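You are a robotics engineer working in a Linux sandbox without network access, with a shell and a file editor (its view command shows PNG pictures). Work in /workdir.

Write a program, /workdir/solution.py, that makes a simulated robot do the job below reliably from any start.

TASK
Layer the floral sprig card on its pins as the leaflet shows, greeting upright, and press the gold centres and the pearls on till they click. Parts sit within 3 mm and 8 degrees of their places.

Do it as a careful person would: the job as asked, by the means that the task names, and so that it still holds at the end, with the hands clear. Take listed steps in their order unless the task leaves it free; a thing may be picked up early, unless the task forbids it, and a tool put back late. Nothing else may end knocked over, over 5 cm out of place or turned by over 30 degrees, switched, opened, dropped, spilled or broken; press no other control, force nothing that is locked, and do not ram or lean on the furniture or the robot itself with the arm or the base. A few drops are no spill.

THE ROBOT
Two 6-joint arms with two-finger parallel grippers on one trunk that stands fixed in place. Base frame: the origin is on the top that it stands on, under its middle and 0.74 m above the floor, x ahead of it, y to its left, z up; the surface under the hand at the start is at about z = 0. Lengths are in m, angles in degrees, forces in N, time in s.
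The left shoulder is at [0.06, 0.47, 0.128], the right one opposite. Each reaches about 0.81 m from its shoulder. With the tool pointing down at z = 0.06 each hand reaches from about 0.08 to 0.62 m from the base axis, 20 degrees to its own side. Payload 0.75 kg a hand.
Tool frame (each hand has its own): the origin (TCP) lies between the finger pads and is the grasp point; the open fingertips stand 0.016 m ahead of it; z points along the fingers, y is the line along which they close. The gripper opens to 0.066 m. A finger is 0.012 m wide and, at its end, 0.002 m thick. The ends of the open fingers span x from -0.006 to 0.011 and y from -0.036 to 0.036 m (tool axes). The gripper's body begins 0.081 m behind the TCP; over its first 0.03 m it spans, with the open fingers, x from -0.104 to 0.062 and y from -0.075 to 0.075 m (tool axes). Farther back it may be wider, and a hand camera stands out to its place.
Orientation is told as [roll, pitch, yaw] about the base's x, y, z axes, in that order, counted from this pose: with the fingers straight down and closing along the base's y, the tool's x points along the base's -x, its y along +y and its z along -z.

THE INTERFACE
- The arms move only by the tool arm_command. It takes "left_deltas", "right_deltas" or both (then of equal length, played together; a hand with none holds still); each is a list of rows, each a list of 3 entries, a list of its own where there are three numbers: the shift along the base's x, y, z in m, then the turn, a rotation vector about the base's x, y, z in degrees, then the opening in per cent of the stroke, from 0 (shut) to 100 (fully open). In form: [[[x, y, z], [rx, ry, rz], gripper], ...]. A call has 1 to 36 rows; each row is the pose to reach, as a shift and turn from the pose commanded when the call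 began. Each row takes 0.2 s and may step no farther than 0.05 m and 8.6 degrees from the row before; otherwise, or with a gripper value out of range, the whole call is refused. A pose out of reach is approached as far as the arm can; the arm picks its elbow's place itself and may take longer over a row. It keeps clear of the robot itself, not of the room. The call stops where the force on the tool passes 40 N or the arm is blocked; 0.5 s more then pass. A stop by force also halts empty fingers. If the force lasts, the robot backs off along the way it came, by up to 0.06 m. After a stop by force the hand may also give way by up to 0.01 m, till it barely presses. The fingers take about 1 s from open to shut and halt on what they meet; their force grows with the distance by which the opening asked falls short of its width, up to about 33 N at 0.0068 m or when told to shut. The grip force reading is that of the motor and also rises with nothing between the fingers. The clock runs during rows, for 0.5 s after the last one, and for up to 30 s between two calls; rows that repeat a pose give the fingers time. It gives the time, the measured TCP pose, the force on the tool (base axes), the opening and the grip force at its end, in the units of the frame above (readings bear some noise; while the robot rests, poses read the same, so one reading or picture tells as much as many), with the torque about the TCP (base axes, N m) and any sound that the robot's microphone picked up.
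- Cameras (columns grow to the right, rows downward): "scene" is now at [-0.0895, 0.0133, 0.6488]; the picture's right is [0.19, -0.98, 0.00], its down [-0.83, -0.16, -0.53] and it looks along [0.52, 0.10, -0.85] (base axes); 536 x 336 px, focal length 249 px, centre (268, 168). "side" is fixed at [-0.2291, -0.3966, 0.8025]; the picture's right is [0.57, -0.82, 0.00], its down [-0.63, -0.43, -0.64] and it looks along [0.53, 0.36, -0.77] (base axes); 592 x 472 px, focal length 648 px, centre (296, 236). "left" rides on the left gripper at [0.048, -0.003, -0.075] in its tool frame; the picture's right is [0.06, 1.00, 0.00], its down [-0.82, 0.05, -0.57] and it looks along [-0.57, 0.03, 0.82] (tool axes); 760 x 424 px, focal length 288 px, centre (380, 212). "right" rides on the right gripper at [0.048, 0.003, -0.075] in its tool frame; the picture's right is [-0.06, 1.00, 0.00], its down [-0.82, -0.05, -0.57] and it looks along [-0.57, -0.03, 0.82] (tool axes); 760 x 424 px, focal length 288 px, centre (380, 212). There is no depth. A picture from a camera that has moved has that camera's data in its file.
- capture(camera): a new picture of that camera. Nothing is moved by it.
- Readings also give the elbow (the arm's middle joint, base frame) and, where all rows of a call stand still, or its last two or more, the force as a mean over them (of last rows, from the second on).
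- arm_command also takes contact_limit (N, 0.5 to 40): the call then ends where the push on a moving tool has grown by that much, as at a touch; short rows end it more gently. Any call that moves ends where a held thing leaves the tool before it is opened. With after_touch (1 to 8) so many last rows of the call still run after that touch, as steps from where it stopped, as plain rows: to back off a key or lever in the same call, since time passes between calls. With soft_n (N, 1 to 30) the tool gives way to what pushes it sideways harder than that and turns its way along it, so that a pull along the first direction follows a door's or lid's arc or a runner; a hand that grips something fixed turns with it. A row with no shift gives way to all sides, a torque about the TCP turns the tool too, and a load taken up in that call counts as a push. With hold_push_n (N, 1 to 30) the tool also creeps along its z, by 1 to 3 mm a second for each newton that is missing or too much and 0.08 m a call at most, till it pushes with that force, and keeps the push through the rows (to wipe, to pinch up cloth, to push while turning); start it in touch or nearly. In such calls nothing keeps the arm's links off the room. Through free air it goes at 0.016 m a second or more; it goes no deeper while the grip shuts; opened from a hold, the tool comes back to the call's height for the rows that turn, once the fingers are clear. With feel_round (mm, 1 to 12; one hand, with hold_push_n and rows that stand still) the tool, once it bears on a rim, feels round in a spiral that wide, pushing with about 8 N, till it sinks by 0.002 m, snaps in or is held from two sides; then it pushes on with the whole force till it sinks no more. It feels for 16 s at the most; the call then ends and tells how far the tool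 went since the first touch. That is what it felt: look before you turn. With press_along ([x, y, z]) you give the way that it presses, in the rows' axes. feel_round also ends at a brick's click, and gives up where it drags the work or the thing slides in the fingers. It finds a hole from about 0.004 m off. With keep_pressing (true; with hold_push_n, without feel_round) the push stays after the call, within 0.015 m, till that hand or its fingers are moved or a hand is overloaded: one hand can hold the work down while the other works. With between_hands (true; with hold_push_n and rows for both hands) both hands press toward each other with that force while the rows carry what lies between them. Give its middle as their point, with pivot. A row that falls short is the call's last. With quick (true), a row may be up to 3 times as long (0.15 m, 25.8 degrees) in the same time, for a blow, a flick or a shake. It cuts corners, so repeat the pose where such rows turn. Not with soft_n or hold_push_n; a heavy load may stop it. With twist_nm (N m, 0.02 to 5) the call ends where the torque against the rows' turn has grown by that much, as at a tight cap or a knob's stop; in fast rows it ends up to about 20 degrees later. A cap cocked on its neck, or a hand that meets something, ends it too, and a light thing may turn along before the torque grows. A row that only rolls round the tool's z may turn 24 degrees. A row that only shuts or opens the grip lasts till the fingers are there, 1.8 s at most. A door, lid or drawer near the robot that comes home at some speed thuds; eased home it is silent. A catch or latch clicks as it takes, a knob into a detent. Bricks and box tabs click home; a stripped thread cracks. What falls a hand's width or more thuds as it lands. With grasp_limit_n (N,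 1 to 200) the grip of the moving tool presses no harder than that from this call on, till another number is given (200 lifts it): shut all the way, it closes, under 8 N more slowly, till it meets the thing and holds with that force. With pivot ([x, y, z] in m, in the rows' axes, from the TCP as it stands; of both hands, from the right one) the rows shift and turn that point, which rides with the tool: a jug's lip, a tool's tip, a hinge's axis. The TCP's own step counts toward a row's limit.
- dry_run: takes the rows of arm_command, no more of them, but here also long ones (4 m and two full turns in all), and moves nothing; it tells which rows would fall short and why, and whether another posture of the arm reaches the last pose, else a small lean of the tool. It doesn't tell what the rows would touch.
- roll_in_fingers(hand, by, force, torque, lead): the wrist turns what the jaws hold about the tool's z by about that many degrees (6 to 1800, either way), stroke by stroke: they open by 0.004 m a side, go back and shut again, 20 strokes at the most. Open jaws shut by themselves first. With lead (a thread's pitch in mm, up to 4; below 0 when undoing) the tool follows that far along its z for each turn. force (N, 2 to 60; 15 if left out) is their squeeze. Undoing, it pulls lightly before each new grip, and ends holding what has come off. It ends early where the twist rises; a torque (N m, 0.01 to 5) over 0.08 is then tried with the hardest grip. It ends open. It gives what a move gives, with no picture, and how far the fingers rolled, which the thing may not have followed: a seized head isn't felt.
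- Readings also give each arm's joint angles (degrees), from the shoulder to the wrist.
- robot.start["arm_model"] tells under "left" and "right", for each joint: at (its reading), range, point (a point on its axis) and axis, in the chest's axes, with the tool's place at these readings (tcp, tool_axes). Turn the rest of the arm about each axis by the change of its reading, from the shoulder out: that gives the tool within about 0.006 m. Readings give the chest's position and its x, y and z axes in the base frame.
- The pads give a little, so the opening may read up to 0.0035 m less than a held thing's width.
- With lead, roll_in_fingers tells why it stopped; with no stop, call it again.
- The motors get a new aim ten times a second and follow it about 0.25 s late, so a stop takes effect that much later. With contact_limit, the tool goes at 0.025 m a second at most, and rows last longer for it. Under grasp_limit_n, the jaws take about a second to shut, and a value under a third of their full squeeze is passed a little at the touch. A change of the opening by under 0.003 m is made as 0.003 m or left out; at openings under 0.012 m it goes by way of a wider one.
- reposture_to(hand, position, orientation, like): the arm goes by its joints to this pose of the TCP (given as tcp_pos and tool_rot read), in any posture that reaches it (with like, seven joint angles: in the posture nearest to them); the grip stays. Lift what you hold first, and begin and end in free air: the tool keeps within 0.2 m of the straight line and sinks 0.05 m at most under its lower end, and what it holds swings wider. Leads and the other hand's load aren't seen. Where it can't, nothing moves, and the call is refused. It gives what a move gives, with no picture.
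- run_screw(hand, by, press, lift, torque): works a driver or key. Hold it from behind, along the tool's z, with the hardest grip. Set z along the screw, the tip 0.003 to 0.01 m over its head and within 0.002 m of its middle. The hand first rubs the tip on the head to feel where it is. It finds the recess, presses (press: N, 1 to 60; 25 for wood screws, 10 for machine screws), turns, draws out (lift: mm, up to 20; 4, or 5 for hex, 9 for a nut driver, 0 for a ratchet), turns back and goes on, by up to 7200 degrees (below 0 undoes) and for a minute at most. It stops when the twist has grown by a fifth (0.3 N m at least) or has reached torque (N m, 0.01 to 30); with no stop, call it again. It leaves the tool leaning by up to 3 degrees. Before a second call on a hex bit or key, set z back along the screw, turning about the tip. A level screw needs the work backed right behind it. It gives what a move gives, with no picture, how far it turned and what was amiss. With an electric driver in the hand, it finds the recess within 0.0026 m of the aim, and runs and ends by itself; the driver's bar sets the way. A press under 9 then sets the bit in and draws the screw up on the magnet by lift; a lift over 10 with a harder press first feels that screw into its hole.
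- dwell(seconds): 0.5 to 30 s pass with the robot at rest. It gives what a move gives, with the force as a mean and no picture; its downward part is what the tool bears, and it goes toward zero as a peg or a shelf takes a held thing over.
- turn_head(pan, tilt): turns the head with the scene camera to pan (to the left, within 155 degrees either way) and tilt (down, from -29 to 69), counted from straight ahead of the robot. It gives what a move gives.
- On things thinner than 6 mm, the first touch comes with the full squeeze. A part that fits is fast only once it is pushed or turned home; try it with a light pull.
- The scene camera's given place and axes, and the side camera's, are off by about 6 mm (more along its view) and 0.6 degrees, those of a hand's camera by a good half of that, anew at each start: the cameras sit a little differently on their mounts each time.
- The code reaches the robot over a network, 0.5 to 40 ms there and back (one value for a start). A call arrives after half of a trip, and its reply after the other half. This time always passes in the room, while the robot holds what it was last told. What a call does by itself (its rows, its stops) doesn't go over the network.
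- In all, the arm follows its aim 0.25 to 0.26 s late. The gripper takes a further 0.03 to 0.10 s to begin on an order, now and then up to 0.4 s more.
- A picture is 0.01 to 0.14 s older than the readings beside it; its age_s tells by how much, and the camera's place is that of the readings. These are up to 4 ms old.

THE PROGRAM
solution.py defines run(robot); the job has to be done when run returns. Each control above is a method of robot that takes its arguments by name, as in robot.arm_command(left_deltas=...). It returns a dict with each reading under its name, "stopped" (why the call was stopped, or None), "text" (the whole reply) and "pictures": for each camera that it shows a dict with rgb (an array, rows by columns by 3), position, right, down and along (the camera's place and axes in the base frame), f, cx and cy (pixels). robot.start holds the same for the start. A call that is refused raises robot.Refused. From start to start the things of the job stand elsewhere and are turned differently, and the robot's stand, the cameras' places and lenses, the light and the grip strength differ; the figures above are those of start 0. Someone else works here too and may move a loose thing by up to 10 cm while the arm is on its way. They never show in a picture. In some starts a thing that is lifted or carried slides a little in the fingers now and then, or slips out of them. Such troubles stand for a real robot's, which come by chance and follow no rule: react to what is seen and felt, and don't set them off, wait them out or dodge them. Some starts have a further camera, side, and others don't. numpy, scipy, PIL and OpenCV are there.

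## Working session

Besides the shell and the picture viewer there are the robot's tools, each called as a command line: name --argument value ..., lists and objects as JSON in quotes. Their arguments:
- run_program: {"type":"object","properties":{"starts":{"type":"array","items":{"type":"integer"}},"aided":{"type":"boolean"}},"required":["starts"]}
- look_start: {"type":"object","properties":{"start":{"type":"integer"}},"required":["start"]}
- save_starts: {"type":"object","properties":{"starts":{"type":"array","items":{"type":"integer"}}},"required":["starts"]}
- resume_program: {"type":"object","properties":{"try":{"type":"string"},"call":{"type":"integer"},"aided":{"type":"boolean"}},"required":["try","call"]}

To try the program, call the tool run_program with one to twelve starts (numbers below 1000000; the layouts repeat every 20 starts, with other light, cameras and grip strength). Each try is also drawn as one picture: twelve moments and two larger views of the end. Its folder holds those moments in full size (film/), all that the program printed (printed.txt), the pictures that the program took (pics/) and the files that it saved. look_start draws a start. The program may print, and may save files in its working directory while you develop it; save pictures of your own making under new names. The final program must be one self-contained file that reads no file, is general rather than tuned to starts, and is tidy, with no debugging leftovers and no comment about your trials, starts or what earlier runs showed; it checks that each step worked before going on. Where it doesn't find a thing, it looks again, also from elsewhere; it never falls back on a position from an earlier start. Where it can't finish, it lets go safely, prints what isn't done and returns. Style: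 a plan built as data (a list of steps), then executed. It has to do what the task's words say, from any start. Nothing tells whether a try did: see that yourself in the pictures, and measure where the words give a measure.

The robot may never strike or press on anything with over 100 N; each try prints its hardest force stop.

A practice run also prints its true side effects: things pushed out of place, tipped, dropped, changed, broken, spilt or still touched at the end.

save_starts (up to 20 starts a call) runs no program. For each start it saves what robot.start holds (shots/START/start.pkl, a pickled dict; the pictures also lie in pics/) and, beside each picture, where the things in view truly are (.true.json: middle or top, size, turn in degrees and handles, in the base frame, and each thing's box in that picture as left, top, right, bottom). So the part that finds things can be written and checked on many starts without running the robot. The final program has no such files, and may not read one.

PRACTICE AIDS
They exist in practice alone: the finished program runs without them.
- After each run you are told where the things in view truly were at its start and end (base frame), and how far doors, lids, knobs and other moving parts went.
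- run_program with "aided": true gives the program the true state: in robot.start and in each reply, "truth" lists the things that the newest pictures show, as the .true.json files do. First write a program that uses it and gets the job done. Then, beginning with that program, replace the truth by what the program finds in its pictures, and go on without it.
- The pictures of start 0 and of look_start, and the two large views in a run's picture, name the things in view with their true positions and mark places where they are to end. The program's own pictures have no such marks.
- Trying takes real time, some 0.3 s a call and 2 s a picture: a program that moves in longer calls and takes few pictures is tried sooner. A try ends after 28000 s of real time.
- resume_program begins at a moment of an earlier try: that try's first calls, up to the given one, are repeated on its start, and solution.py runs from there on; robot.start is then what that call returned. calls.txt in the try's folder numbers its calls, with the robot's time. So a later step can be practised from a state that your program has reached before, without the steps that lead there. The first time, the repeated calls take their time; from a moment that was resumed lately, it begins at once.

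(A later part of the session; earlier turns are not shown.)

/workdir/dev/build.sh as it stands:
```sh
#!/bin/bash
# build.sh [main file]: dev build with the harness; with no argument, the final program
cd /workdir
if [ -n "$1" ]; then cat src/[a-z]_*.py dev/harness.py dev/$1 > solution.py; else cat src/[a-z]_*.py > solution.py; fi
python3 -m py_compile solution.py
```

```bash
cd /workdir; cat src/f_panel.py src/g_parts.py
```

```text
# ---------------------------------------------------------------- the panel

HALF_PANEL = 82.3
WATCH = down((-45, -12, 125), -90 * DEG)


def under_edge(frame, edge, slope, opening):
    """The right hand, sloping down to the left, with an edge (x, z in the frame) on its lower finger."""
    slope = slope * DEG
    x, z = edge - 13 * np.array([np.cos(slope), np.sin(slope)]) + opening / 2 * np.array([-np.sin(slope), np.cos(slope)])
    return frame @ pose((x, 0, z), turn(y=np.pi / 2 - slope)) @ down((0, 0, 0), -90 * DEG)


def take_panel(bench, panel):
    """Lifts the panel's right edge with one finger until the fingers can shut on its faces."""
    arm, helper = bench.arms['right'], bench.arms['left']
    bench.make_way(helper)
    helper.carry(down(panel.pose[:3, 3] + [30, -10, 90], -90 * DEG))
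    panel.placed = False
    find_again(bench, helper, panel)
    bench.park(helper)

    def hand(out, up, slope, opening):
        edge = apply(panel.pose, (HALF_PANEL, 0, 0))
        return under_edge(pose(edge, turn(z=heading(panel.pose))), np.array([out, up]), slope, opening)

    arm.travel(hand(60, 60, 50, 40), opening=40)
    bench.look(arm)
    arm.travel(hand(20, 25, 50, 40), speed=25)
    bench.look(arm)
    arm.travel(hand(17, 7, 50, 40))
    if not bench.look(arm).matches[panel].good(0.3):
        raise Trouble('it is not where it was')
    arm.settle(hand(15, 1.5, 50, 40), (2.5, 1, 2, 3), stride=4, shake=False)
    arm.follow([hand(out, 1.5, 50, 40) for out in np.linspace(13, 0, 6)])
    begin = min(2 * HALF_PANEL * panel.pose[2, 0], 50)
    heights, shares = np.linspace(begin + 3, 56, 24), np.linspace(0, 1, 24)
    slopes, openings = 50 - 26 * shares, 40 - 24 * shares
    inward = 14 * (heights ** 2 - begin ** 2) / 57 ** 2
    arm.follow([hand(-i, h - begin, s, w) for i, h, s, w in zip(inward, heights, slopes, openings)], openings)
    openings = np.linspace(14, 2, 7)
    arm.follow([hand(-inward[-1], 56 - begin, 24, w) for w in openings], openings)
    arm.squeeze(20)
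    if not 0.3 < arm.opening < 4:
        raise Trouble('the fingers missed it')
    flat = inverse(under_edge(np.eye(4), np.array([HALF_PANEL, 0]), 0, 2))
    arm.grip, arm.grip_doubt, arm.squash, arm.origin, bench.ring = flat, spread(3, 3, 2, 2), 1.0, arm.hand, None
    arm.take(panel)
    arm.travel(raised(arm.hand, 45), speed=15)


def thread_panel(bench, panel):
    """Sets the sloping panel on its first pin, while the left hand's camera watches."""
    arm, helper = bench.arms['right'], bench.arms['left']
    *pin, top = PINS['pink']

    def goal(height):
        return pose((*pin, height), turn(y=-20.5 * DEG)) @ pose(-panel.shape.holes[0]) @ inverse(arm.grip)

    def hole():
        return apply(arm.grip, panel.shape.holes[0])

    def check(depth=-np.inf):
        if not bench.look(helper, arm).matches[panel].good():
            raise Trouble('it does not show in the fingers')
        x, y, z = apply(arm.hand, hole()) - PINS['pink']
        if depth > 0 and (np.hypot(x, y) > 2 or z > -depth):
            raise Trouble('it missed its pin')

    arm.travel(goal(top + 38), goal(top + 20), speed=15)
    helper.travel(WATCH)
    for height, tolerance in ((10, (1.5, 2, 1.5, 0.8)), (3, (0.7, 1, 1.5, 0.6)), (3, (0.6, 1, 1.5, 0.6))):
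        check()
        arm.settle(arm.swung(goal(top - 1), height + 1, hole()), tolerance, hole())
    check()
    arm.swing(top - 4 - apply(arm.hand, hole())[2], hole())
    check()
    arm.settle(goal(29), (1.5, 1, 2, 1), hole(), stride=3, tries=7, shake=False)
    check(depth=3.5)


def lower_panel(bench):
    """Lets the panel's right edge down on the lower finger, and draws the finger out."""
    arm = bench.arms['right']
    arm.held = None
    angles = np.linspace(20.5, 5, 26)
    edges = [(PINS['pink'][0] - 39.3 * np.cos(a) + 2 * HALF_PANEL * np.cos(a), CARD_TOP + 2 * HALF_PANEL * np.sin(a)) for a in angles * DEG]
    slopes, openings = np.interp(angles, (5, 20.5), (50, 20.5)), np.interp(angles, (5, 19, 20.5), (40, 14, 8))
    arm.follow([under_edge(np.eye(4), np.array(e), s, w) for e, s, w in zip(edges, slopes, openings)], openings)
    arm.follow([under_edge(np.eye(4), np.add(edges[-1], (out, 0)), 50, 40) for out in np.linspace(2, 20, 10)])
    arm.travel(raised(arm.hand, 50), speed=15)


def lay_panel(bench, step, panel):
    helper = bench.arms['left']
    if hangs(step, panel):
        ease_down(bench, step, panel)
    else:
        if bench.arms['right'].held is not panel:
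            take_panel(bench, panel)
        thread_panel(bench, panel)
        panel.pose, panel.slack, panel.placed = step.target(panel), (2, 2), True
        bench.rough.add(panel)
        lower_panel(bench)
    bench.park(bench.arms['right'])
    helper.carry(down((0, -5, 75), -90 * DEG))
    bench.ring = printed_ring(verify(bench, helper, panel, step.target(panel)))


# ---------------------------------------------------------------- taking and threading the small parts

AIMS = 0.7 * np.array([(0, 0), (0, 0), (0, 1), (0, -1), (1, 0), (-1, 0)])   # tried in turn after misses


@dataclass
class Hold:
    """How a kind of part is held."""
    yaws: tuple         # of the hand on the part, in degrees
    height: float       # of the fingertips above the part's underside
    force: float
    give: float         # by how much the fingers may read less than the part's width
    play: float         # how far it may slide in the fingers before it is taken anew
    depth: float = 6.5  # how far below the pins' tips it is let go
    soft: bool = False  # whether it changes its shape in the fingers
    squeeze: float = STROKE  # how far the fingers are told to close beyond its width
    shifts: tuple = (0,)    # where along its length it may be taken


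def symmetries(thing):
    """The turns that leave the thing looking the same."""
    period = 2 * np.pi if thing.shape.printed else max(thing.shape.period, 20 * DEG)
    return [pose(rot=turn(z=angle)) for angle in np.arange(round(2 * np.pi / period)) * period]


def obstacles_round(bench, thing, where):
    """Points of what the fingers might meet when they hold the thing there."""
    points = np.vstack([bench.fixtures(thing), *(apply(other.pose, other.shape.points) for other in bench.known(thing))])
    return points[np.linalg.norm((points - where[:3, 3])[:, :2], axis=1) > 8]


def choose_grasp(bench, step, thing):
    """The arm, the hand's pose on the thing, and the thing's width there.

    A toppled cap is taken at a slant, from which the hand can turn it far enough to stand.
    """
    turns, release, best = symmetries(thing), step.release(thing), (np.inf,)
    here, there = (obstacles_round(bench, thing, where) for where in (thing.pose, release))
    leans = (-60, 48) if thing.toppled else (0, 6, -6, 12, -12, 18, -18)
    for shift, lean, yaw, arm in product(step.hold.shifts, leans, np.multiply(step.hold.yaws, DEG), bench.arms.values()):
        drawback = abs(lean) / 20 + abs(shift) / 8
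        if drawback >= best[0]:
            continue
        middle, width = thing.shape.span(np.array([shift, 0, step.hold.height]), yaw)
        grasp = down(middle, yaw) @ pose(rot=turn(y=lean * DEG)) @ pose((0, 0, 2.5 * thing.toppled))
        hands = [thing.pose @ t @ grasp for t in turns]
        picks = [arm.strain(hand, width + 14, here) + 2 * step.tried(hand) for hand in hands]
        places = [0] if thing.toppled else [arm.strain(release @ t @ grasp, width + 8, there) for t in turns]
        cost = min(picks) + min(places) + drawback
        if cost < best[0]:
            best = cost, arm, turns[np.argmin(picks)] @ grasp, width
    if len(best) == 1:
        thing.lose(thing.pose[:3, 3])
        raise Trouble('it is out of reach')
    return best[1:]


def choose_target(bench, step, arm):
    """The held thing's target, turned by its symmetry to suit the hand."""
    release = step.release(arm.held)
    there = obstacles_round(bench, arm.held, release)
    return step.target(arm.held) @ min(
        symmetries(arm.held), key=lambda t: arm.strain(release @ t @ inverse(arm.grip), arm.opening + 9, there))


def find_again(bench, arm, thing):
    """Looks at a thing that the hand has come for, which may have been moved meanwhile."""
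    view, before = bench.look(arm), thing.pose
    if not bench.examine(view, thing, 25):
        thing.lose(thing.pose[:3, 3])
        raise Trouble('it is not where it was')
    if np.linalg.norm(difference(thing.pose, before)[3:]) > 20 * DEG:
        raise Trouble('it has been turned')
    return view


def reach_round(arm, goal):
    """Lowers the open fingers round a thing, unless they come down on something."""
    nearest = np.inf
    for attempt in range(4):
        if arm.settle(goal, (0.9, 1, 2, 2), tries=1):
            return
        nearest = min(nearest, np.linalg.norm((arm.hand - goal)[:3, 3]))
        if attempt and nearest > 4:
            arm.leads = arm.sure_leads = Arm.LEADS      # what a blocked arm learns is wrong
            raise Trouble('something is in the way')


def pick(bench, step, thing):
    """Takes the thing from where it lies. Returns the arm that holds it."""
    hold, layers = step.hold, bench.layers_under(thing)
    arm, grasp, width = choose_grasp(bench, step, thing)

    def goal():
        hand = thing.pose @ grasp
        lowest = max([bench.floor(hand[:3, 3]), *(layer.summit - 0.4 for layer in layers)])
        return raised(hand, max(0, lowest + 0.2 + 4.85 * abs(hand[2, 0]) - hand[2, 3]))

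    narrowest = width - hold.give - min(len(step.grasps), 3)
    step.grasps += (goal(),)
    bench.make_way(arm)
    arm.carry(raised(goal(), 35), 60)
    view = find_again(bench, arm, thing)
    if thing.shape.printed and ink_skew(view, thing) < -0.15:
        thing.pose = thing.pose @ pose(rot=turn(z=np.pi))
        raise Trouble('it lies the other way round')
    arm.fingers(width + (7 if layers else 14))
    arm.travel(raised(goal(), 5), speed=18)
    if not bench.look(arm).matches[thing].good(0.35):
        raise Trouble('it is not where it was')
    reach_round(arm, goal())
    arm.squeeze(hold.force, width - hold.squeeze)
    if not narrowest < arm.opening < width + 4:
        raise Trouble('the fingers missed it, or tipped it')
    arm.squash, arm.origin = min(1, (arm.opening + 0.8) / width) if hold.soft else 1, arm.hand
    arm.note_grip(replace(thing, doubt=spread(0.8, 0.4, 2, 2) + thing.doubt))
    arm.grip[1, 3] = inverse(grasp)[1, 3]
    arm.grip_doubt[1, :] = arm.grip_doubt[:, 1] = np.eye(6)[1] * (0.8 if hold.soft else 0.2) ** 2
    if not arm.lift(max(8, step.top + 4 - thing.pose[2, 3]) if bench.floor(thing.pose[:3, 3]) > MAT_TOP else 8):
        raise Trouble('it would not come up')
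    arm.take(thing)
    arm.travel(raised(arm.hand, 20))
    check_grip(bench, arm)
    return arm


def set_down(bench, arm):
    """Lays the held thing on a bare spot of the mat, as level as the hand can hold it."""
    thing = arm.held
    lean = np.arctan2(arm.grip[0, 2], -arm.grip[2, 2])
    grasp = inverse(arm.grip) @ pose(rot=turn(y=np.clip(lean, *LEANS) - lean))
    height = 1.5 + max(0, 4.85 * abs(grasp[2, 0]) - grasp[2, 3])
    taken = np.vstack([bench.fixtures(), bench.card.footprint() * 1.1, *(other.footprint() for other in bench.known())])
    tree, fingers = cKDTree(taken[:, :2]), [(x, y * (arm.opening / 2 + 8), 0) for x in (-6, 6) for y in (-1, 1)]
    points = np.vstack([apply(inverse(thing.pose), thing.footprint()), apply(grasp, fingers)])

    def drawback(spot):
        room = tree.query(apply(spot, points)[:, :2], distance_upper_bound=20)[0].min()
        return np.linalg.norm((spot - arm.hand)[:2, 3]) / 150 + 4 * ramp(room, 20, 5) if room > 5 else np.inf

    spots = [pose((x, y, MAT_TOP), turn(z=yaw * 45 * DEG)) for x, y, yaw in product(range(-260, 261, 10), range(-55, 146, 10), range(8))]
    costs, best = np.array([drawback(spot) for spot in spots]), (np.inf, None)
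    for k in np.argsort(costs):
        if costs[k] >= best[0]:
            break
        cost = costs[k] + arm.strain(raised(spots[k], height) @ grasp, arm.opening + 9, taken)
        best = (cost, spots[k]) if cost < best[0] else best
    spot = best[1]
    if spot is None:
        raise Trouble('there is no room to set it down')
    arm.carry(raised(spot, height + 8) @ grasp)
    check_grip(bench, arm)
    arm.settle(raised(spot, height) @ grasp, (3, 1, 3, 5), tries=4, stride=4)
    thing.lose(spot[:3, 3])
    let_go(arm)


def fetch(bench, step, thing):
    """Brings the thing over its pins. Returns the arm that holds it and the thing's target."""
    arm = next((arm for arm in bench.arms.values() if arm.held is thing), None) or pick(bench, step, thing)
    target = choose_target(bench, step, arm)
    if well_held(arm, step, target):
        arm.carry(hand_for(arm, target, step.top + 8))
        check_grip(bench, arm)
        if well_held(arm, step, target):
            return arm, target
    set_down(bench, arm)
    raise Trouble('it has to be taken anew')


def well_held(arm, step, target):
    """Whether the grip will do: the thing has not slid or leant far, can reach its pins, and has not missed them often."""
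    slide, play = difference(inverse(arm.grip), inverse(arm.first_grip)), step.hold.play
    return (abs(slide[2]) < play and np.hypot(*slide[:2]) < 2 * play and arm.grip[2, 2] < -0.87 and arm.misses < 3
            and arm.posture(hand_for(arm, target, step.top + 8)) is not None)


def still_held(arm, view):
    """Whether the thing keeps the fingers apart or, where they stop short anyway, shows between them."""
    return arm.opening > 7.5 and (arm.opening > arm.asked + 2.5 or view.matches[arm.held].good(0.35))


def check_grip(bench, arm, touched=False):
    view = bench.look(arm, touched=touched)
    if not still_held(arm, view):
        raise Trouble('it is not in the fingers')
    arm.held.note_place(arm.hand[:3, 3])
    return view


def hand_for(arm, target, height):
    """The hand's pose that has the held thing over its target, with its underside at that height."""
    return raised(target, height - target[2, 3]) @ inverse(arm.grip)


def astray(arm, target):
    """How far the held thing's worst hole is from its pin, and the height of its highest hole."""
    holes = arm.held.shape.holes
    now = apply(arm.hand @ arm.grip, holes)
    return np.linalg.norm((now - apply(target, holes))[:, :2], axis=1).max(), now[:, 2].max()


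def aim(bench, arm, step, target):
    """Holds the thing just above its pins. Returns the target that it is aimed at."""
    target = nudged(target, np.r_[AIMS[step.misses % len(AIMS)], 0, 0, 0, 0])
    lever = max(np.linalg.norm(arm.held.shape.holes, axis=1).max(), 6)
    for attempt in range(6):
        before, point, entry = arm.q, arm.grip[:3, 3], hand_for(arm, target, step.top - 1)
        above = np.clip(apply(arm.hand, point)[2] - step.top + 1, 3.5, 5.5)
        tolerance = (0.35 if attempt else 0.8, 1.3, min(2, 60 / lever), 14 / lever)
        met = arm.settle(arm.swung(entry, above, point), tolerance, point, tries=6)
        if attempt and met and abs(arm.q - before).max() < 0.35 * DEG:
            break
        bench.check_bearings(arm, check_grip(bench, arm))
        if not well_held(arm, step, target):
            raise Trouble('it has slid in the fingers')
    return target


def enter(bench, arm, step, target):
    """Lowers the held thing on its pins. Returns whether it went on them."""
    holes = arm.held.shape.holes
    first = apply(arm.grip, holes)[:, 2]
    depth = max(4.5, step.hold.depth - max(0, step.hold.height - inverse(arm.grip)[2, 3]))
    for goal in (4.5, *np.arange(depth, depth + 5, 1.5)):
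        arm.swing(step.top - goal - astray(arm, target)[1], arm.grip[:3, 3])
        check_grip(bench, arm, touched=True)
        off, height = astray(arm, target)
        if height < step.top - depth + 1.3 or np.max(first - apply(arm.grip, holes)[:, 2]) > 1.5:
            break
    return height < step.top - 3 and off < 3


def let_go(arm):
    arm.held = None
    arm.fingers(arm.opening + 9)
    arm.lift(6)
    arm.travel(raised(arm.hand, 25))
    arm.fingers(60)


def sits_right(thing, target):
    x, y, z = (thing.pose - target)[:3, 3]
    yaw = wrapped(heading(thing.pose) - heading(target), thing.shape.period)
    return np.hypot(x, y) < 2.5 and abs(z) < 3.5 and abs(yaw) < 5 * DEG and thing.pose[2, 2] > np.cos(12 * DEG)


def verify(bench, arm, thing, target):
    """Looks whether the thing that was let go lies in its place. Returns the picture that shows it."""
    bench.rough.add(thing)
    for shift in (0, 25):
        if shift:
            arm.travel(arm.hand @ pose((-shift, 0, -shift)))
        view = bench.look(arm)
        if thing not in bench.rough or bench.examine(view, thing, 0):
            break
    else:
        thing.lose(target[:3, 3])
        raise Trouble('it is not on its pins')
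    if not sits_right(thing, target):
        raise Trouble('it sits askew')
    return view


def thread(bench, step, thing):
    """Takes a part and leaves it on its pins. Returns the arm that did so and the part's target."""
    arm, target = fetch(bench, step, thing)
    aimed, arm.clicked = aim(bench, arm, step, target), False
    try:
        if not enter(bench, arm, step, aimed):
            step.misses, arm.misses = step.misses + 1, arm.misses + 1
            raise Trouble('it missed its pins')
    except Trouble:
        if not arm.clicked:     # a cap that snaps on is reported as having left the fingers
            raise
    thing.pose, thing.doubt, thing.slack = target, spread(0.5, 1.5, 3, 3), (1.5, 3)
    thing.placed, thing.fast = True, arm.clicked
    let_go(arm)
    return arm, target


def point_at(bench, thing, spot):
    """Sets the shut fingers of the handier arm 3 mm above a spot on the thing. Returns the arm."""
    arm, (goal,) = bench.handiest(spot, obstacles_round(bench, thing, pose(spot)))
    bench.make_way(arm)
    arm.carry(raised(goal, 12), 30)
    view = bench.look(arm)
    if thing is not bench.panel:        # which hides the card
        bench.check_bearings(arm, view)
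    arm.fingers(0)
    arm.settle(arm.swung(goal, 3, np.zeros(3)), (0.8, 1.5, 2, 10))
    return arm


def draw_back(arm):
    arm.push(arm.q, 0)
    arm.lift(6)
    arm.travel(raised(arm.hand, 20), opening=60)


def hangs(step, thing):
    """Whether a part with several holes is on its pins, and has yet to be helped down them."""
    holes, pins = (apply(where, thing.shape.holes)[:, :2] for where in (thing.pose, step.target(thing)))
    return thing.placed and len(pins) > 1 and step.presses < 2 and cKDTree(pins).query(holes)[0].max() < 6


def ease_down(bench, step, thing):
    """Nudges a part down beside the highest of its holes. Returns the arm that did so."""
    holes = apply(thing.pose, thing.shape.holes)
    second, first = holes[np.argsort(holes[:, 2])[-2:]]
    spot = np.r_[(first + 16 * unit(second - first))[:2], step.top + thing.shape.top]
    arm = point_at(bench, thing, spot)
    step.presses += 1
    low = raised(arm.hand, step.seat + thing.shape.top + 2.5 - arm.hand[2, 3])
    arm.settle(low, (2, 1.5, 3, 5), stride=3.5, shake=False)
    draw_back(arm)
    thing.pose, thing.doubt = step.target(thing), spread(0.5, *thing.slack, 1)
    return arm


def lay(bench, step, thing):
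    """Lays a cut-out on its pins, unless it has fallen into place."""
    if sits_right(thing, step.target(thing)) and not thing.shape.printed:
        thing.placed = True
    elif hangs(step, thing):
        verify(bench, ease_down(bench, step, thing), thing, step.target(thing))
    else:
        arm, target = thread(bench, step, thing)
        verify(bench, arm, thing, target)


def press_home(bench, step, thing):
    """Presses ever harder on a cap with the shut fingers, till it clicks."""
    top = apply(step.target(thing), (0, 0, thing.shape.top))
    arm = point_at(bench, thing, top)
    arm.clicked = False
    arm.swing(top[2] - 1 - arm.hand[2, 3], np.zeros(3))
    start = arm.q
    for force in (8, 16, 22, 27, 32):
        if not arm.clicked:
            with suppress(Trouble):
                arm.push(start, force)
    thing.fast, felt = arm.clicked, arm.hand[2, 3] > top[2] - 2.5
    draw_back(arm)
    if not thing.fast:
        step.presses += 1
        if not felt or step.presses % 3 == 0:
            thing.lose(top)
        raise Trouble('it did not click')


def press_on(bench, step, thing):
    """Sets a cap on its pin and presses it home."""
    if not thing.placed:
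        thread(bench, step, thing)
    if not thing.fast:
        press_home(bench, step, thing)
```

```bash
cd /workdir; dev/build.sh; wc solution.py; grep -n "#" solution.py | head -80; grep -n "open(\|truth\|import " solution.py
```

```text
 2016 12407 98921 solution.py
29:# ---------------------------------------------------------------- geometry
108:# ---------------------------------------------------------------- the kit's shapes
113:HOLE = 2.47     # radius
120:    halo = 0    # pixels by which its whole outline may seem swollen or shrunk
123:        self.printed = printed      # radius within which print hides its own colour
278:    rest: float                 # height of its underside where it is laid out
279:    pose: np.ndarray = None     # None while its place is unknown
280:    doubt: np.ndarray = None    # covariance of the pose
281:    stand: np.ndarray = None    # points on top of the stand that it was laid out on
282:    trail: tuple = ()           # where it has been, the latest place first
283:    slack: tuple = (0, 0)       # how far its height (mm) and its lean (degrees) may be off
285:    fast: bool = False          # whether it has clicked home
342:# ---------------------------------------------------------------- pictures
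344:# Lowest and highest hue in degrees, and least and full strength, of the log colours.
390:    if colour == 'gold':        # it mirrors what lies beside it, but for the blue
698:# ---------------------------------------------------------------- the arms
701:CRUISE = 62                     # the height at which the fingertips clear everything
703:TIP = pose((3.3, 0, 16))        # the fingertips in the tool's frame
704:UPRIGHT = np.diag([-1, 1, -1])  # the tool's axes when its angles read zero
705:LEANS = (-42 * DEG, 30 * DEG)   # how far a hand may lean about the line along which it closes
736:        self.sense = np.sign(self.axes[0, 2])       # the arms are mirror images
813:    # How far the command leads a joint that turns backward, and one that turns forward, at 500 mm of reach.
816:    SHAKE = np.array([0.8, -0.8, 0.5, -0.4, 0]) * DEG       # leaves a wrist joint in the middle of its play
817:    STIFFNESS = np.array([43, 265, 227, 10, 37, 10])        # N m for each radian
818:    BENT = np.where(np.arange(6) == 2, 25 * DEG, -np.inf)   # keeps the elbow on its side of the stretched arm
825:        self.leads = self.sure_leads = self.LEADS       # as now learnt, and as learnt while not adrift
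827:        self.order, self.asked = self.q, STROKE         # commanded angles and opening
828:        self.adrift = True                              # whether the commanded pose is known only roughly
829:        self.mount = self.grey = None                   # the camera in the hand's frame; its colour cast
830:        self.held = self.grip = self.grip_doubt = None  # the thing in the fingers; its pose in the hand's frame
831:        self.squash = 1.0                               # the share of its width that the fingers leave it
832:        self.origin = self.first_grip = None            # the hand's pose and the grip when it took the thing
833:        self.misses = 0                                 # how often it has missed the pins with this grip
834:        self.clicked = False                            # whether a click was heard in one of its moves
956:        if stop:        # the command is now the pose at the stop, from which the arm has since sagged
1092:            with suppress(Trouble):     # a part that gives way is reported as having left the fingers
1098:# ---------------------------------------------------------------- keeping track of things
1103:# How far a held thing may have moved since the last look, along and about the tool's axes.
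1120:        self.ring = None                # the print on the laid panel
1121:        self.rough = set()              # things that have yet to be seen closely
1419:# ---------------------------------------------------------------- the panel
1528:# ---------------------------------------------------------------- taking and threading the small parts
1530:AIMS = 0.7 * np.array([(0, 0), (0, 0), (0, 1), (0, -1), (1, 0), (-1, 0)])   # tried in turn after misses
1536:    yaws: tuple         # of the hand on the part, in degrees
1537:    height: float       # of the fingertips above the part's underside
1539:    give: float         # by how much the fingers may read less than the part's width
1540:    play: float         # how far it may slide in the fingers before it is taken anew
1541:    depth: float = 6.5  # how far below the pins' tips it is let go
1542:    soft: bool = False  # whether it changes its shape in the fingers
1543:    squeeze: float = STROKE  # how far the fingers are told to close beyond its width
1544:    shifts: tuple = (0,)    # where along its length it may be taken
1612:            arm.leads = arm.sure_leads = Arm.LEADS      # what a blocked arm learns is wrong
1801:        if not arm.clicked:     # a cap that snaps on is reported as having left the fingers
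1815:    if thing is not bench.panel:        # which hides the card
1887:# ---------------------------------------------------------------- the plan
1895:    seat: float         # height of the part's underside when it is home
1896:    angle: float = 0    # degrees
1898:    misses: int = 0     # how often the part has missed its pins
1899:    presses: int = 0    # how often it was pressed in vain
1900:    grasps: tuple = ()  # the hand's poses in which it has been grasped
1922:# The force limit holds from the first touch only if the fingers are told to shut all the way.
1923:# The limp blossoms yield to any force, so the fingers must stop short on them.
7:from collections import defaultdict
8:from contextlib import suppress
9:from copy import copy
10:from dataclasses import dataclass, replace
11:from itertools import product
13:import cv2
14:import numpy as np
15:from scipy.spatial import cKDTree
16:from scipy.spatial.transform import Rotation
```

```bash
cd /workdir; cat src/d_arm.py
```

```text
# ---------------------------------------------------------------- the arms

STROKE = 66.1
CRUISE = 62                     # the height at which the fingertips clear everything
JOINTS = [0, 1, 3, 4, 5, 6]
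TIP = pose((3.3, 0, 16))        # the fingertips in the tool's frame
UPRIGHT = np.diag([-1, 1, -1])  # the tool's axes when its angles read zero
LEANS = (-42 * DEG, 30 * DEG)   # how far a hand may lean about the line along which it closes
BODY = np.array([(x, y * side, -97) for x, y in ((-107, 40), (-30, 75), (25, 75), (62, 25)) for side in (1, -1)])


def down(p, yaw):
    """The hand pointing down at p, with its camera toward yaw."""
    return pose(p, turn(z=yaw) @ np.diag([1, -1, -1]))


def clearance(hand, opening, points):
    """The least distance from the points to the fingers and the gap between them."""
    x, y, z = apply(inverse(hand), points).T
    back = np.maximum(-z, 0)
    outside = [np.maximum(x - 4.85 - 0.19 * back, -4.85 - 0.375 * back - x), abs(y) - opening / 2 - 2.14 - 0.49 * back, z]
    return np.linalg.norm(np.maximum(outside, 0), axis=0).min(initial=99)


def camera_pose(picture):
    axes = np.transpose([picture['right'], picture['down'], picture['along']])
    return pose(1e3 * np.array(picture['position']), Rotation.from_matrix(axes).as_matrix())


class Chain:
    """An arm's kinematics, as its motors read them."""

    def __init__(self, start, side, from_base):
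        model = start['arm_model'][side]
        chest = from_base @ pose(1e3 * np.array(start['chest position']), np.transpose(start['chest axes']))
        self.zero, self.range = (np.array(model[key])[JOINTS] * DEG for key in ('at', 'range'))
        self.points = apply(chest, 1e3 * np.array(model['point'])[JOINTS])
        self.axes = unit(np.array(model['axis'])[JOINTS]) @ chest[:3, :3].T
        self.sense = np.sign(self.axes[0, 2])       # the arms are mirror images
        tool = Rotation.from_matrix(np.transpose(model['tool_axes'])).as_matrix()
        self.tip = chest @ pose(1e3 * np.array(model['tcp']), tool) @ TIP

    def at(self, q):
        """The hand's pose and its Jacobian."""
        moved, points, axes = np.eye(4), [], []
        for point, axis, rot in zip(self.points, self.axes, Rotation.from_rotvec(self.axes * (q - self.zero)[:, None]).as_matrix()):
            points.append(apply(moved, point))
            axes.append(moved[:3, :3] @ axis)
            moved = moved @ pose(point - rot @ point, rot)
        hand = moved @ self.tip
        return hand, np.c_[np.cross(axes, hand[:3, 3] - points), axes].T


def solve(kinematics, goal, q):
    """Joint angles near q that give the goal, or None."""
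    scale = np.array([1, 1, 1, 200, 200, 200])
    for _ in range(40):
        hand, jacobian = kinematics(q)
        error, jacobian = difference(goal, hand) * scale, jacobian * scale[:, None]
        if abs(error).max() < 0.005:
            return q
        step = np.linalg.solve(jacobian.T @ jacobian + 0.1 * np.eye(6), jacobian.T @ error)
        q = q + step / max(1, abs(step).max() / 0.3)
    return None


class Errors:
    """How far the hand truly lies from its reading: a Gaussian process over the joint angles."""
    FIXED = np.square(np.r_[[2 * DEG] * 6, [2 * DEG] * 6, [1.5] * 3, [0.5 * DEG] * 3, 10, 10, 2, 0.2 * DEG, 0.2 * DEG, DEG])

    def __init__(self):
        self.angles, self.rows, self.values = np.zeros((0, 6)), np.zeros((0, 6, 24)), np.zeros(0)
        self.gram, self.inverse, self.weights = np.zeros((0, 0)), np.zeros((0, 0)), np.zeros((0, 24))

    @staticmethod
    def basis(hand, jacobian):
        """The effect of joint offsets, of sag, and of offsets of the tool and of the card."""
        weight_arm = jacobian[2] - np.cross(jacobian[3:].T, 120 * hand[:3, 2])[:, 2]
        card = np.eye(6)
        card[:3, 3:] = np.cross(np.eye(3), hand[:3, 3]).T
        return np.c_[jacobian, jacobian * weight_arm / [400, 400, 300, 80, 80, 80], np.kron(np.eye(2), hand[:3, :3]), card]

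    def kernel(self, q, angles, ages):
        apart = np.linalg.norm((angles - q) * [1, 1, 1, 1, 1, 0.5], axis=1)
        local = (0.5 * DEG) ** 2 * np.exp(-0.5 * (apart / 0.7) ** 2) + (0.08 * DEG) ** 2 * np.exp(-apart / 0.4)
        local += (0.03 * DEG) ** 2 * np.exp(-ages / 2)
        return self.FIXED + local[:, None] * (np.arange(24) < 6)

    def links(self, q, age):
        return self.kernel(q, self.angles, np.arange(len(self.angles))[::-1] + age)

    def mean(self, q, basis):
        return basis @ np.sum(self.links(q, 0) * self.weights, axis=0)

    def doubt(self, q, basis):
        shared = (self.rows * self.links(q, 1)[:, None]).reshape(-1, 24) @ basis.T
        return basis * self.kernel(q, q[None], np.zeros(1)) @ basis.T - shared.T @ self.inverse @ shared

    def learn(self, q, basis, error, twist, before, after):
        """Takes in a fit that moved the estimate by twist, to error, and narrowed its doubt from before to after."""
        gains, axes = np.linalg.eigh(np.linalg.inv(after) - np.linalg.inv(before))
        roots = np.sqrt(np.maximum(gains, 1e-4))
        rows = roots[:, None] * axes.T @ basis
        value = roots * (axes.T @ error) + axes.T @ np.linalg.solve(before, twist) / roots
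        shared = (self.rows * self.links(q, 1)[:, None]).reshape(-1, 24) @ rows.T
        own = rows * self.kernel(q, q[None], np.zeros(1)) @ rows.T + np.eye(6)
        self.gram = np.block([[self.gram, shared], [shared.T, own]])
        self.angles, self.values = np.vstack([self.angles, q]), np.r_[self.values, value]
        self.rows = np.concatenate([self.rows, rows[None]])
        self.inverse = np.linalg.inv(self.gram)
        self.weights = np.einsum('nij,ni->nj', self.rows, np.linalg.solve(self.gram, self.values).reshape(-1, 6))


class Arm:
    """Moves a hand to true poses, through the friction in its joints."""
    # How far the command leads a joint that turns backward, and one that turns forward, at 500 mm of reach.
    LEADS = np.array([[-0.14, -1.9, -0.8, -0.2, -0.2, -0.15], [0.18, -0.35, -0.1, 0.35, 0.4, 0.2]]) * DEG
    LEAD_RANGE = np.array([0.25, 0.7, 0.5, 0.6, 0.6, 0.3]) * DEG
    SHAKE = np.array([0.8, -0.8, 0.5, -0.4, 0]) * DEG       # leaves a wrist joint in the middle of its play
    STIFFNESS = np.array([43, 265, 227, 10, 37, 10])        # N m for each radian
    BENT = np.where(np.arange(6) == 2, 25 * DEG, -np.inf)   # keeps the elbow on its side of the stretched arm
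    WRIST = np.isin(np.arange(6), (3, 4))
    FINE = ([3, 4, 5], [1, 3, 4, 5], [1, 2, 3, 4, 5], [0, 1, 2, 3, 4, 5])

    def __init__(self, robot, side, from_base):
        self.robot, self.side, self.from_base = robot, side, from_base
        self.chain, self.errors = Chain(robot.start, side, from_base), Errors()
        self.leads = self.sure_leads = self.LEADS       # as now learnt, and as learnt while not adrift
        self.read(robot.start)
        self.order, self.asked = self.q, STROKE         # commanded angles and opening
        self.adrift = True                              # whether the commanded pose is known only roughly
        self.mount = self.grey = None                   # the camera in the hand's frame; its colour cast
        self.held = self.grip = self.grip_doubt = None  # the thing in the fingers; its pose in the hand's frame
        self.squash = 1.0                               # the share of its width that the fingers leave it
        self.origin = self.first_grip = None            # the hand's pose and the grip when it took the thing
        self.misses = 0                                 # how often it has missed the pins with this grip
        self.clicked = False                            # whether a click was heard in one of its moves

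    def read(self, reply):
        rot = Rotation.from_euler('xyz', reply[f'{self.side}_tool_rot'], degrees=True).as_matrix() @ UPRIGHT
        tip = self.from_base @ pose(1e3 * np.array(reply[f'{self.side}_tcp_pos']), rot) @ TIP
        angles = np.array(reply[f'{self.side}_joint angles'])[JOINTS] * DEG
        solved = solve(self.chain.at, tip, angles)
        self.q = angles if solved is None else solved
        self.opening = 1e3 * reply[f'{self.side}_width']

    def truly(self, q):
        """The hand's true pose at these readings, and its Jacobian."""
        hand, jacobian = self.chain.at(q)
        return nudged(hand, self.errors.mean(q, Errors.basis(hand, jacobian))), jacobian

    @property
    def hand(self):
        return self.truly(self.q)[0]

    def take(self, thing):
        """Notes that the thing has left its place in this hand."""
        self.held, self.first_grip, self.misses, thing.placed = thing, self.grip, 0, False

    def carried(self):
        """The held thing as it now is in the fingers."""
        hand = self.hand
        shape = self.held.shape.gripped(unit(self.grip[1, :3] * [1, 1, 0]), self.squash)
        return replace(self.held, shape=shape, pose=hand @ self.grip, doubt=turned_doubt(self.grip_doubt, hand[:3, :3]))

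    def note_grip(self, thing):
        """Takes the held thing to be where this copy of it is."""
        hand = self.hand
        self.grip, self.grip_doubt = inverse(hand) @ thing.pose, turned_doubt(thing.doubt, hand[:3, :3].T)

    def doubt(self):
        return self.errors.doubt(self.q, Errors.basis(*self.chain.at(self.q)))

    def learn(self, hand, twist, before, after):
        read, jacobian = self.chain.at(self.q)
        self.errors.learn(self.q, Errors.basis(read, jacobian), difference(hand, read), twist, before, after)

    def posture(self, goal):
        """Joint angles for the goal that keep well within the arm's range, or None."""
        out = (goal[:3, 3] - 216 * goal[:3, 2] - self.chain.points[0])[:2]
        waist = np.arctan2(-out[0], out[1])
        roll = wrapped(waist - np.arctan2(goal[0, 0], -goal[1, 0]))
        q = solve(self.truly, goal, np.array([self.chain.sense * waist, 20 * DEG, 80 * DEG, 0, 80 * DEG, self.chain.sense * roll]))
        if q is None:
            return None
        q[5] = wrapped(q[5])
        low, high = self.chain.range.T + np.array([[8, 8, 22, 8, 8, 12], [-8, -6, -15, -8, -6, -12]]) * DEG
        return q if np.all((low < q) & (q < high)) else None

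    def strain(self, hand, opening=0, obstacles=np.zeros((0, 3))):
        """How awkward this pose is."""
        body = apply(hand, BODY)
        ahead, aside, _ = apply(inverse(self.from_base), body).T
        to_mast = np.maximum(ahead, abs(aside) - 40).min()
        to_leaflet = np.min(215 + 0.45 * body[:, 2] - body[:, 1])
        clear = body[:, 2].min() > 30 and to_mast > 15 and to_leaflet > -12
        q = self.posture(raised(hand, 70 - hand[2, 3])) if clear else None
        if q is None:
            return np.inf
        return (25 * ramp(q[2], 58 * DEG, 22 * DEG) ** 2 + 0.2 * abs(q[5]) + 10 * ramp(to_leaflet, 12, -10)
                + 20 * ramp(to_mast, 40, 15)
                + 10 * ramp(clearance(hand, opening, obstacles), 7, 0) ** 2 + 40 * hand[2, 1] ** 2)

    def tool(self, q):
        """The TCP's pose in the base frame, as it is read at these angles."""
        return inverse(self.from_base) @ self.chain.at(q)[0] @ inverse(TIP)

    def load(self, q):
        """By how much the arm's weight scales the leads."""
        reach = np.linalg.norm((apply(self.chain.at(q)[0], (0, 0, -150)) - self.chain.points[0])[:2]) / 500
        return np.array([[1, reach, (1 + reach) / 2, 1, 1, 1], np.ones(6)])

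    def eased(self):
        """Commanded angles at which friction surely holds each joint where it is."""
        low, high = self.leads * self.load(self.q)
        return self.q + np.clip(self.order - self.q, 0.7 * low + 0.3 * high, 0.3 * low + 0.7 * high)

    def note_leads(self, ways, shaken=False):
        """Learns from the lead that is left after each joint was sent the given way or was shaken."""
        misses = (self.order - self.q) / self.load(self.q) - self.leads
        leads = self.leads + 0.4 * np.clip(misses, -0.5 * DEG, 0.5 * DEG) * np.array([ways < 0, ways > 0]) * ~self.WRIST
        leads += 0.4 * np.clip(misses.mean(axis=0), -DEG, DEG) * shaken
        self.leads = self.LEADS + np.clip(leads - self.LEADS, -self.LEAD_RANGE, self.LEAD_RANGE)
        self.leads[0] = np.minimum(self.leads[0], self.leads[1] - 0.15 * DEG)
        if not self.adrift:
            self.sure_leads = self.leads

    def anchor(self):
        """Sets the commanded pose outright, as rows only shift it. The hand must be in free air."""
        if not self.adrift:
            return
        self.leads = self.sure_leads
        order = self.eased()
        tool = self.tool(order)
        with suppress(self.robot.Refused):
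            self.read(self.robot.reposture_to(
                hand=self.side, position=(tool[:3, 3] / 1e3).tolist(), like=np.insert(order / DEG, 2, 0).tolist(),
                orientation=Rotation.from_matrix(tool[:3, :3] @ UPRIGHT).as_euler('xyz', degrees=True).tolist()))
            self.order, self.adrift = order, False

    def send(self, orders, openings=None, **options):
        """Plays rows of commanded joint angles, with one opening or with one for each row."""
        openings = np.broadcast_to(self.asked if openings is None else np.clip(openings, 0, STROKE), len(orders))
        start = self.tool(self.order)
        deltas = [difference(self.tool(q), start) for q in orders]
        rows = [[(d[:3] / 1e3).tolist(), (d[3:] / DEG).tolist(), 100 * float(w) / STROKE] for d, w in zip(deltas, openings)]
        try:
            reply = self.robot.arm_command(**{f'{self.side}_deltas': rows}, **options)
        except self.robot.Refused as refusal:
            raise Trouble(f'the {self.side} arm refused a move: {refusal}') from None
        before = self.q
        self.read(reply)
        heard = str(reply.get('heard'))
        self.clicked |= 'click' in heard or 'snap' in heard
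        if 'crack' in heard:
            print(f'Something cracked at the {self.side} hand and may be spoilt.')
        self.order, self.asked = orders[-1], openings[-1]
        stop = reply['stopped'] or 'out of reach' * ('out of reach' in reply['text'])
        if stop:        # the command is now the pose at the stop, from which the arm has since sagged
            self.order, self.adrift = before if abs(self.q - before).max() < 1.5 * DEG else self.q, True
            raise Trouble(f'the {self.side} arm was stopped: {stop}')

    def follow(self, poses, openings=None):
        """Goes through poses that lie close together, one in each row."""
        q, lead, orders = self.q, self.order - self.q, []
        for goal in poses:
            before, q = q, solve(self.truly, goal, np.maximum(q, self.BENT))
            if q is None or np.any((q < self.chain.range[:, 0]) | (q > self.chain.range[:, 1])):
                raise OutOfReach(f'the {self.side} arm cannot reach {goal[:3, 3].round()}')
            low, high = self.leads * self.load(q)
            lead = np.clip(lead + 10 * (q - before), low, high)
            orders.append(q + lead)
        openings = np.broadcast_to(self.asked if openings is None else openings, len(orders))
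        orders, openings = orders + orders[-1:], np.r_[openings, openings[-1]]
        for k in range(0, len(orders), 36):
            self.send(orders[k:k + 36], openings[k:k + 36])
        if np.linalg.norm((self.hand - poses[-1])[:3, 3]) > 25:
            self.adrift = True
            raise Trouble(f'the {self.side} arm is held up')
        self.note_leads(1.0 * (lead >= high) - (lead <= low))

    def line(self, start, goal, speed):
        """Poses along the straight line to the goal, with the hand turned the way that its joints allow."""
        first, last = self.posture(start), self.posture(goal)
        yaw, swing = wrapped(np.arctan2(goal[1, 0], goal[0, 0]) - np.arctan2(start[1, 0], start[0, 0])), 0
        if first is not None and last is not None and max(abs(first[3]), abs(last[3])) < 1:
            by_joints = self.chain.sense * (last - first) @ [1, 0, 0, 0, 0, -1]
            yaw, swing = by_joints + wrapped(yaw - by_joints), abs(last - first).max()
        way = difference(goal, pose(start[:3, 3], turn(z=yaw) @ start[:3, :3]))
        turning = max(abs(yaw) + np.linalg.norm(way[3:]), swing)
        count = int(1.25 * max(np.linalg.norm(way[:3]) / speed, turning / (6.5 * DEG))) + 2
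        pace = np.minimum(np.minimum(np.arange(count) + 1.5, np.arange(count)[::-1] + 0.5), max(1, count / 6))
        return [pose(start[:3, 3] + share * way[:3], turn(z=(share - 1) * yaw) @ turn(*share * way[3:]) @ turn(z=yaw) @ start[:3, :3])
                for share in np.cumsum(pace) / pace.sum()]

    def arc(self, start, goal, speed):
        """Poses along the joints' shortest way to the goal, lifted where that would dip."""
        first, last = self.posture(start), self.posture(goal)
        if first is None or last is None:
            return self.line(start, goal, speed)
        poses = [self.truly(q)[0] for q in np.linspace(first, last, int(abs(last - first).sum() / (4.5 * DEG)) + 3)[1:]]
        return [raised(hand, max(0, min(start[2, 3], goal[2, 3]) - hand[2, 3])) for hand in poses]

    def travel(self, *goals, opening=None, speed=36):
        """Goes through the goals, along straight lines if it can, to within a few millimetres."""
        legs = list(zip((self.hand, *goals), goals))
        try:
            self.follow([hand for leg in legs for hand in self.line(*leg, speed)], opening)
        except OutOfReach:
            self.follow([hand for leg in legs for hand in self.arc(*leg, speed)], opening)

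    def carry(self, goal, opening=None):
        """Goes to the goal over the top of everything."""
        if self.adrift and self.hand[2, 3] < 44:
            try:
                self.travel(raised(self.hand, CRUISE - self.hand[2, 3]))
            except OutOfReach:
                self.swing(CRUISE - self.hand[2, 3], np.zeros(3))
        self.anchor()
        ways = [raised(end, CRUISE - end[2, 3]) for end in (self.hand, goal) if end[2, 3] < CRUISE - 8]
        self.travel(*ways, goal, opening=opening)

    def settle(self, goal, tolerance, point=(0, 0, 0), tries=8, stride=np.inf, shake=True):
        """Brings a point of the hand to where the goal puts it, moving as few joints as will do.

        The tolerance holds for the place across and in height (mm), and for lean and yaw (degrees).
        No step changes the height by more than the stride. Returns whether the tolerance was met.
        """
        scale, gaps = np.repeat(tolerance, [2, 1, 2, 1]) * [1, 1, 1, DEG, DEG, DEG], []
        for attempt in range(tries + 1):
            hand, jacobian = self.truly(self.q)
            jacobian[:3] += np.cross(jacobian[3:].T, hand[:3, :3] @ point).T
            error, jacobian = difference(goal @ pose(point), hand @ pose(point)) / scale, jacobian / scale[:, None]
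            met = max(np.hypot(*error[:2]), np.hypot(*error[3:5]), abs(error[2]), abs(error[5])) < 1
            gaps.append(np.linalg.norm((error * scale)[:3]))
            if gaps[-1] > min(gaps) + 8:
                self.adrift = True
                raise Trouble(f'the {self.side} arm drifts off')
            if met or attempt == tries:
                return met
            error[2] = np.clip(error[2], -stride / scale[2], stride / scale[2])
            for joints in self.FINE:
                step, firm = np.zeros(6), np.array([3, 3, 1, 1, 1, 1])
                step[joints] = np.linalg.lstsq(jacobian[:, joints] * firm[:, None], error * firm, rcond=None)[0]
                left = error - jacobian @ step
                if max(np.hypot(*left[3:5]), abs(left).max()) < 0.85:
                    break
            step *= np.linalg.norm(jacobian * step, axis=0) > 0.4
            self.shift(step / max(1, abs(step).max() / (3 * DEG)), shake)

    def shift(self, step, shake=False):
        """Turns joints by small angles; those with none are eased so that friction holds them."""
        low, high = self.leads * self.load(self.q)
        shaken = self.WRIST & (step != 0) & shake
        lead = np.where(shaken, (low + high) / 2, np.where(step > 0, high, low))
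        first, last = (np.where(step != 0, self.q + lead + share * step, self.eased()) for share in (0.5, 1))
        orders = np.array([first] + [last] * (4 if shaken.any() else 1))
        self.send(orders + np.outer(self.SHAKE[:len(orders)], shaken))
        self.note_leads(np.sign(step), shaken)

    def lift(self, height):
        """Rises straight up in small steps, as is needed to come off a pin. Returns whether the hand followed."""
        goal = raised(self.hand, height)
        self.settle(goal, (2, 2.5, 3, 3), stride=3.5, tries=3 + int(height / 3), shake=False)
        return goal[2, 3] - self.hand[2, 3] < max(2.5, height / 2)

    def rise(self, point):
        """The hand's twist that comes of raising a point of it by 1 mm with the shoulder alone."""
        hand, jacobian = self.truly(self.q)
        gain = (jacobian[:3, 1] + np.cross(jacobian[3:, 1], hand[:3, :3] @ point))[2]
        return jacobian[:, 1] / gain, 1 / gain

    def swung(self, goal, height, point):
        """The pose at that height above the goal from which the shoulder alone brings the hand to it."""
        return nudged(goal, self.rise(point)[0] * height)

    def swing(self, height, point):
        """Changes the height by the shoulder alone, which keeps the hand on a sure arc."""
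        self.shift(np.eye(6)[1] * height * self.rise(point)[1])

    def push(self, start, force):
        """Presses straight down with about that force from the angles at the start."""
        torque = -force * self.truly(start)[1][2] / 1e3
        low, high = self.leads * self.load(start)
        order = start + np.interp(torque, (-1, 1), (0, 1)) * (high - low) + low + torque / self.STIFFNESS
        self.send(np.linspace(self.order, order, 5)[[1, 2, 3, 4, 4]])

    def fingers(self, opening):
        self.send([self.eased()] * 3, opening)

    def squeeze(self, force, opening=0):
        """Shuts the fingers to that opening, but with no more than that force."""
        for _ in range(5):
            before = self.opening
            with suppress(Trouble):     # a part that gives way is reported as having left the fingers
                self.send([self.eased()] * 4, opening, grasp_limit_n=force)
                if before - self.opening < 0.3:
                    break
```

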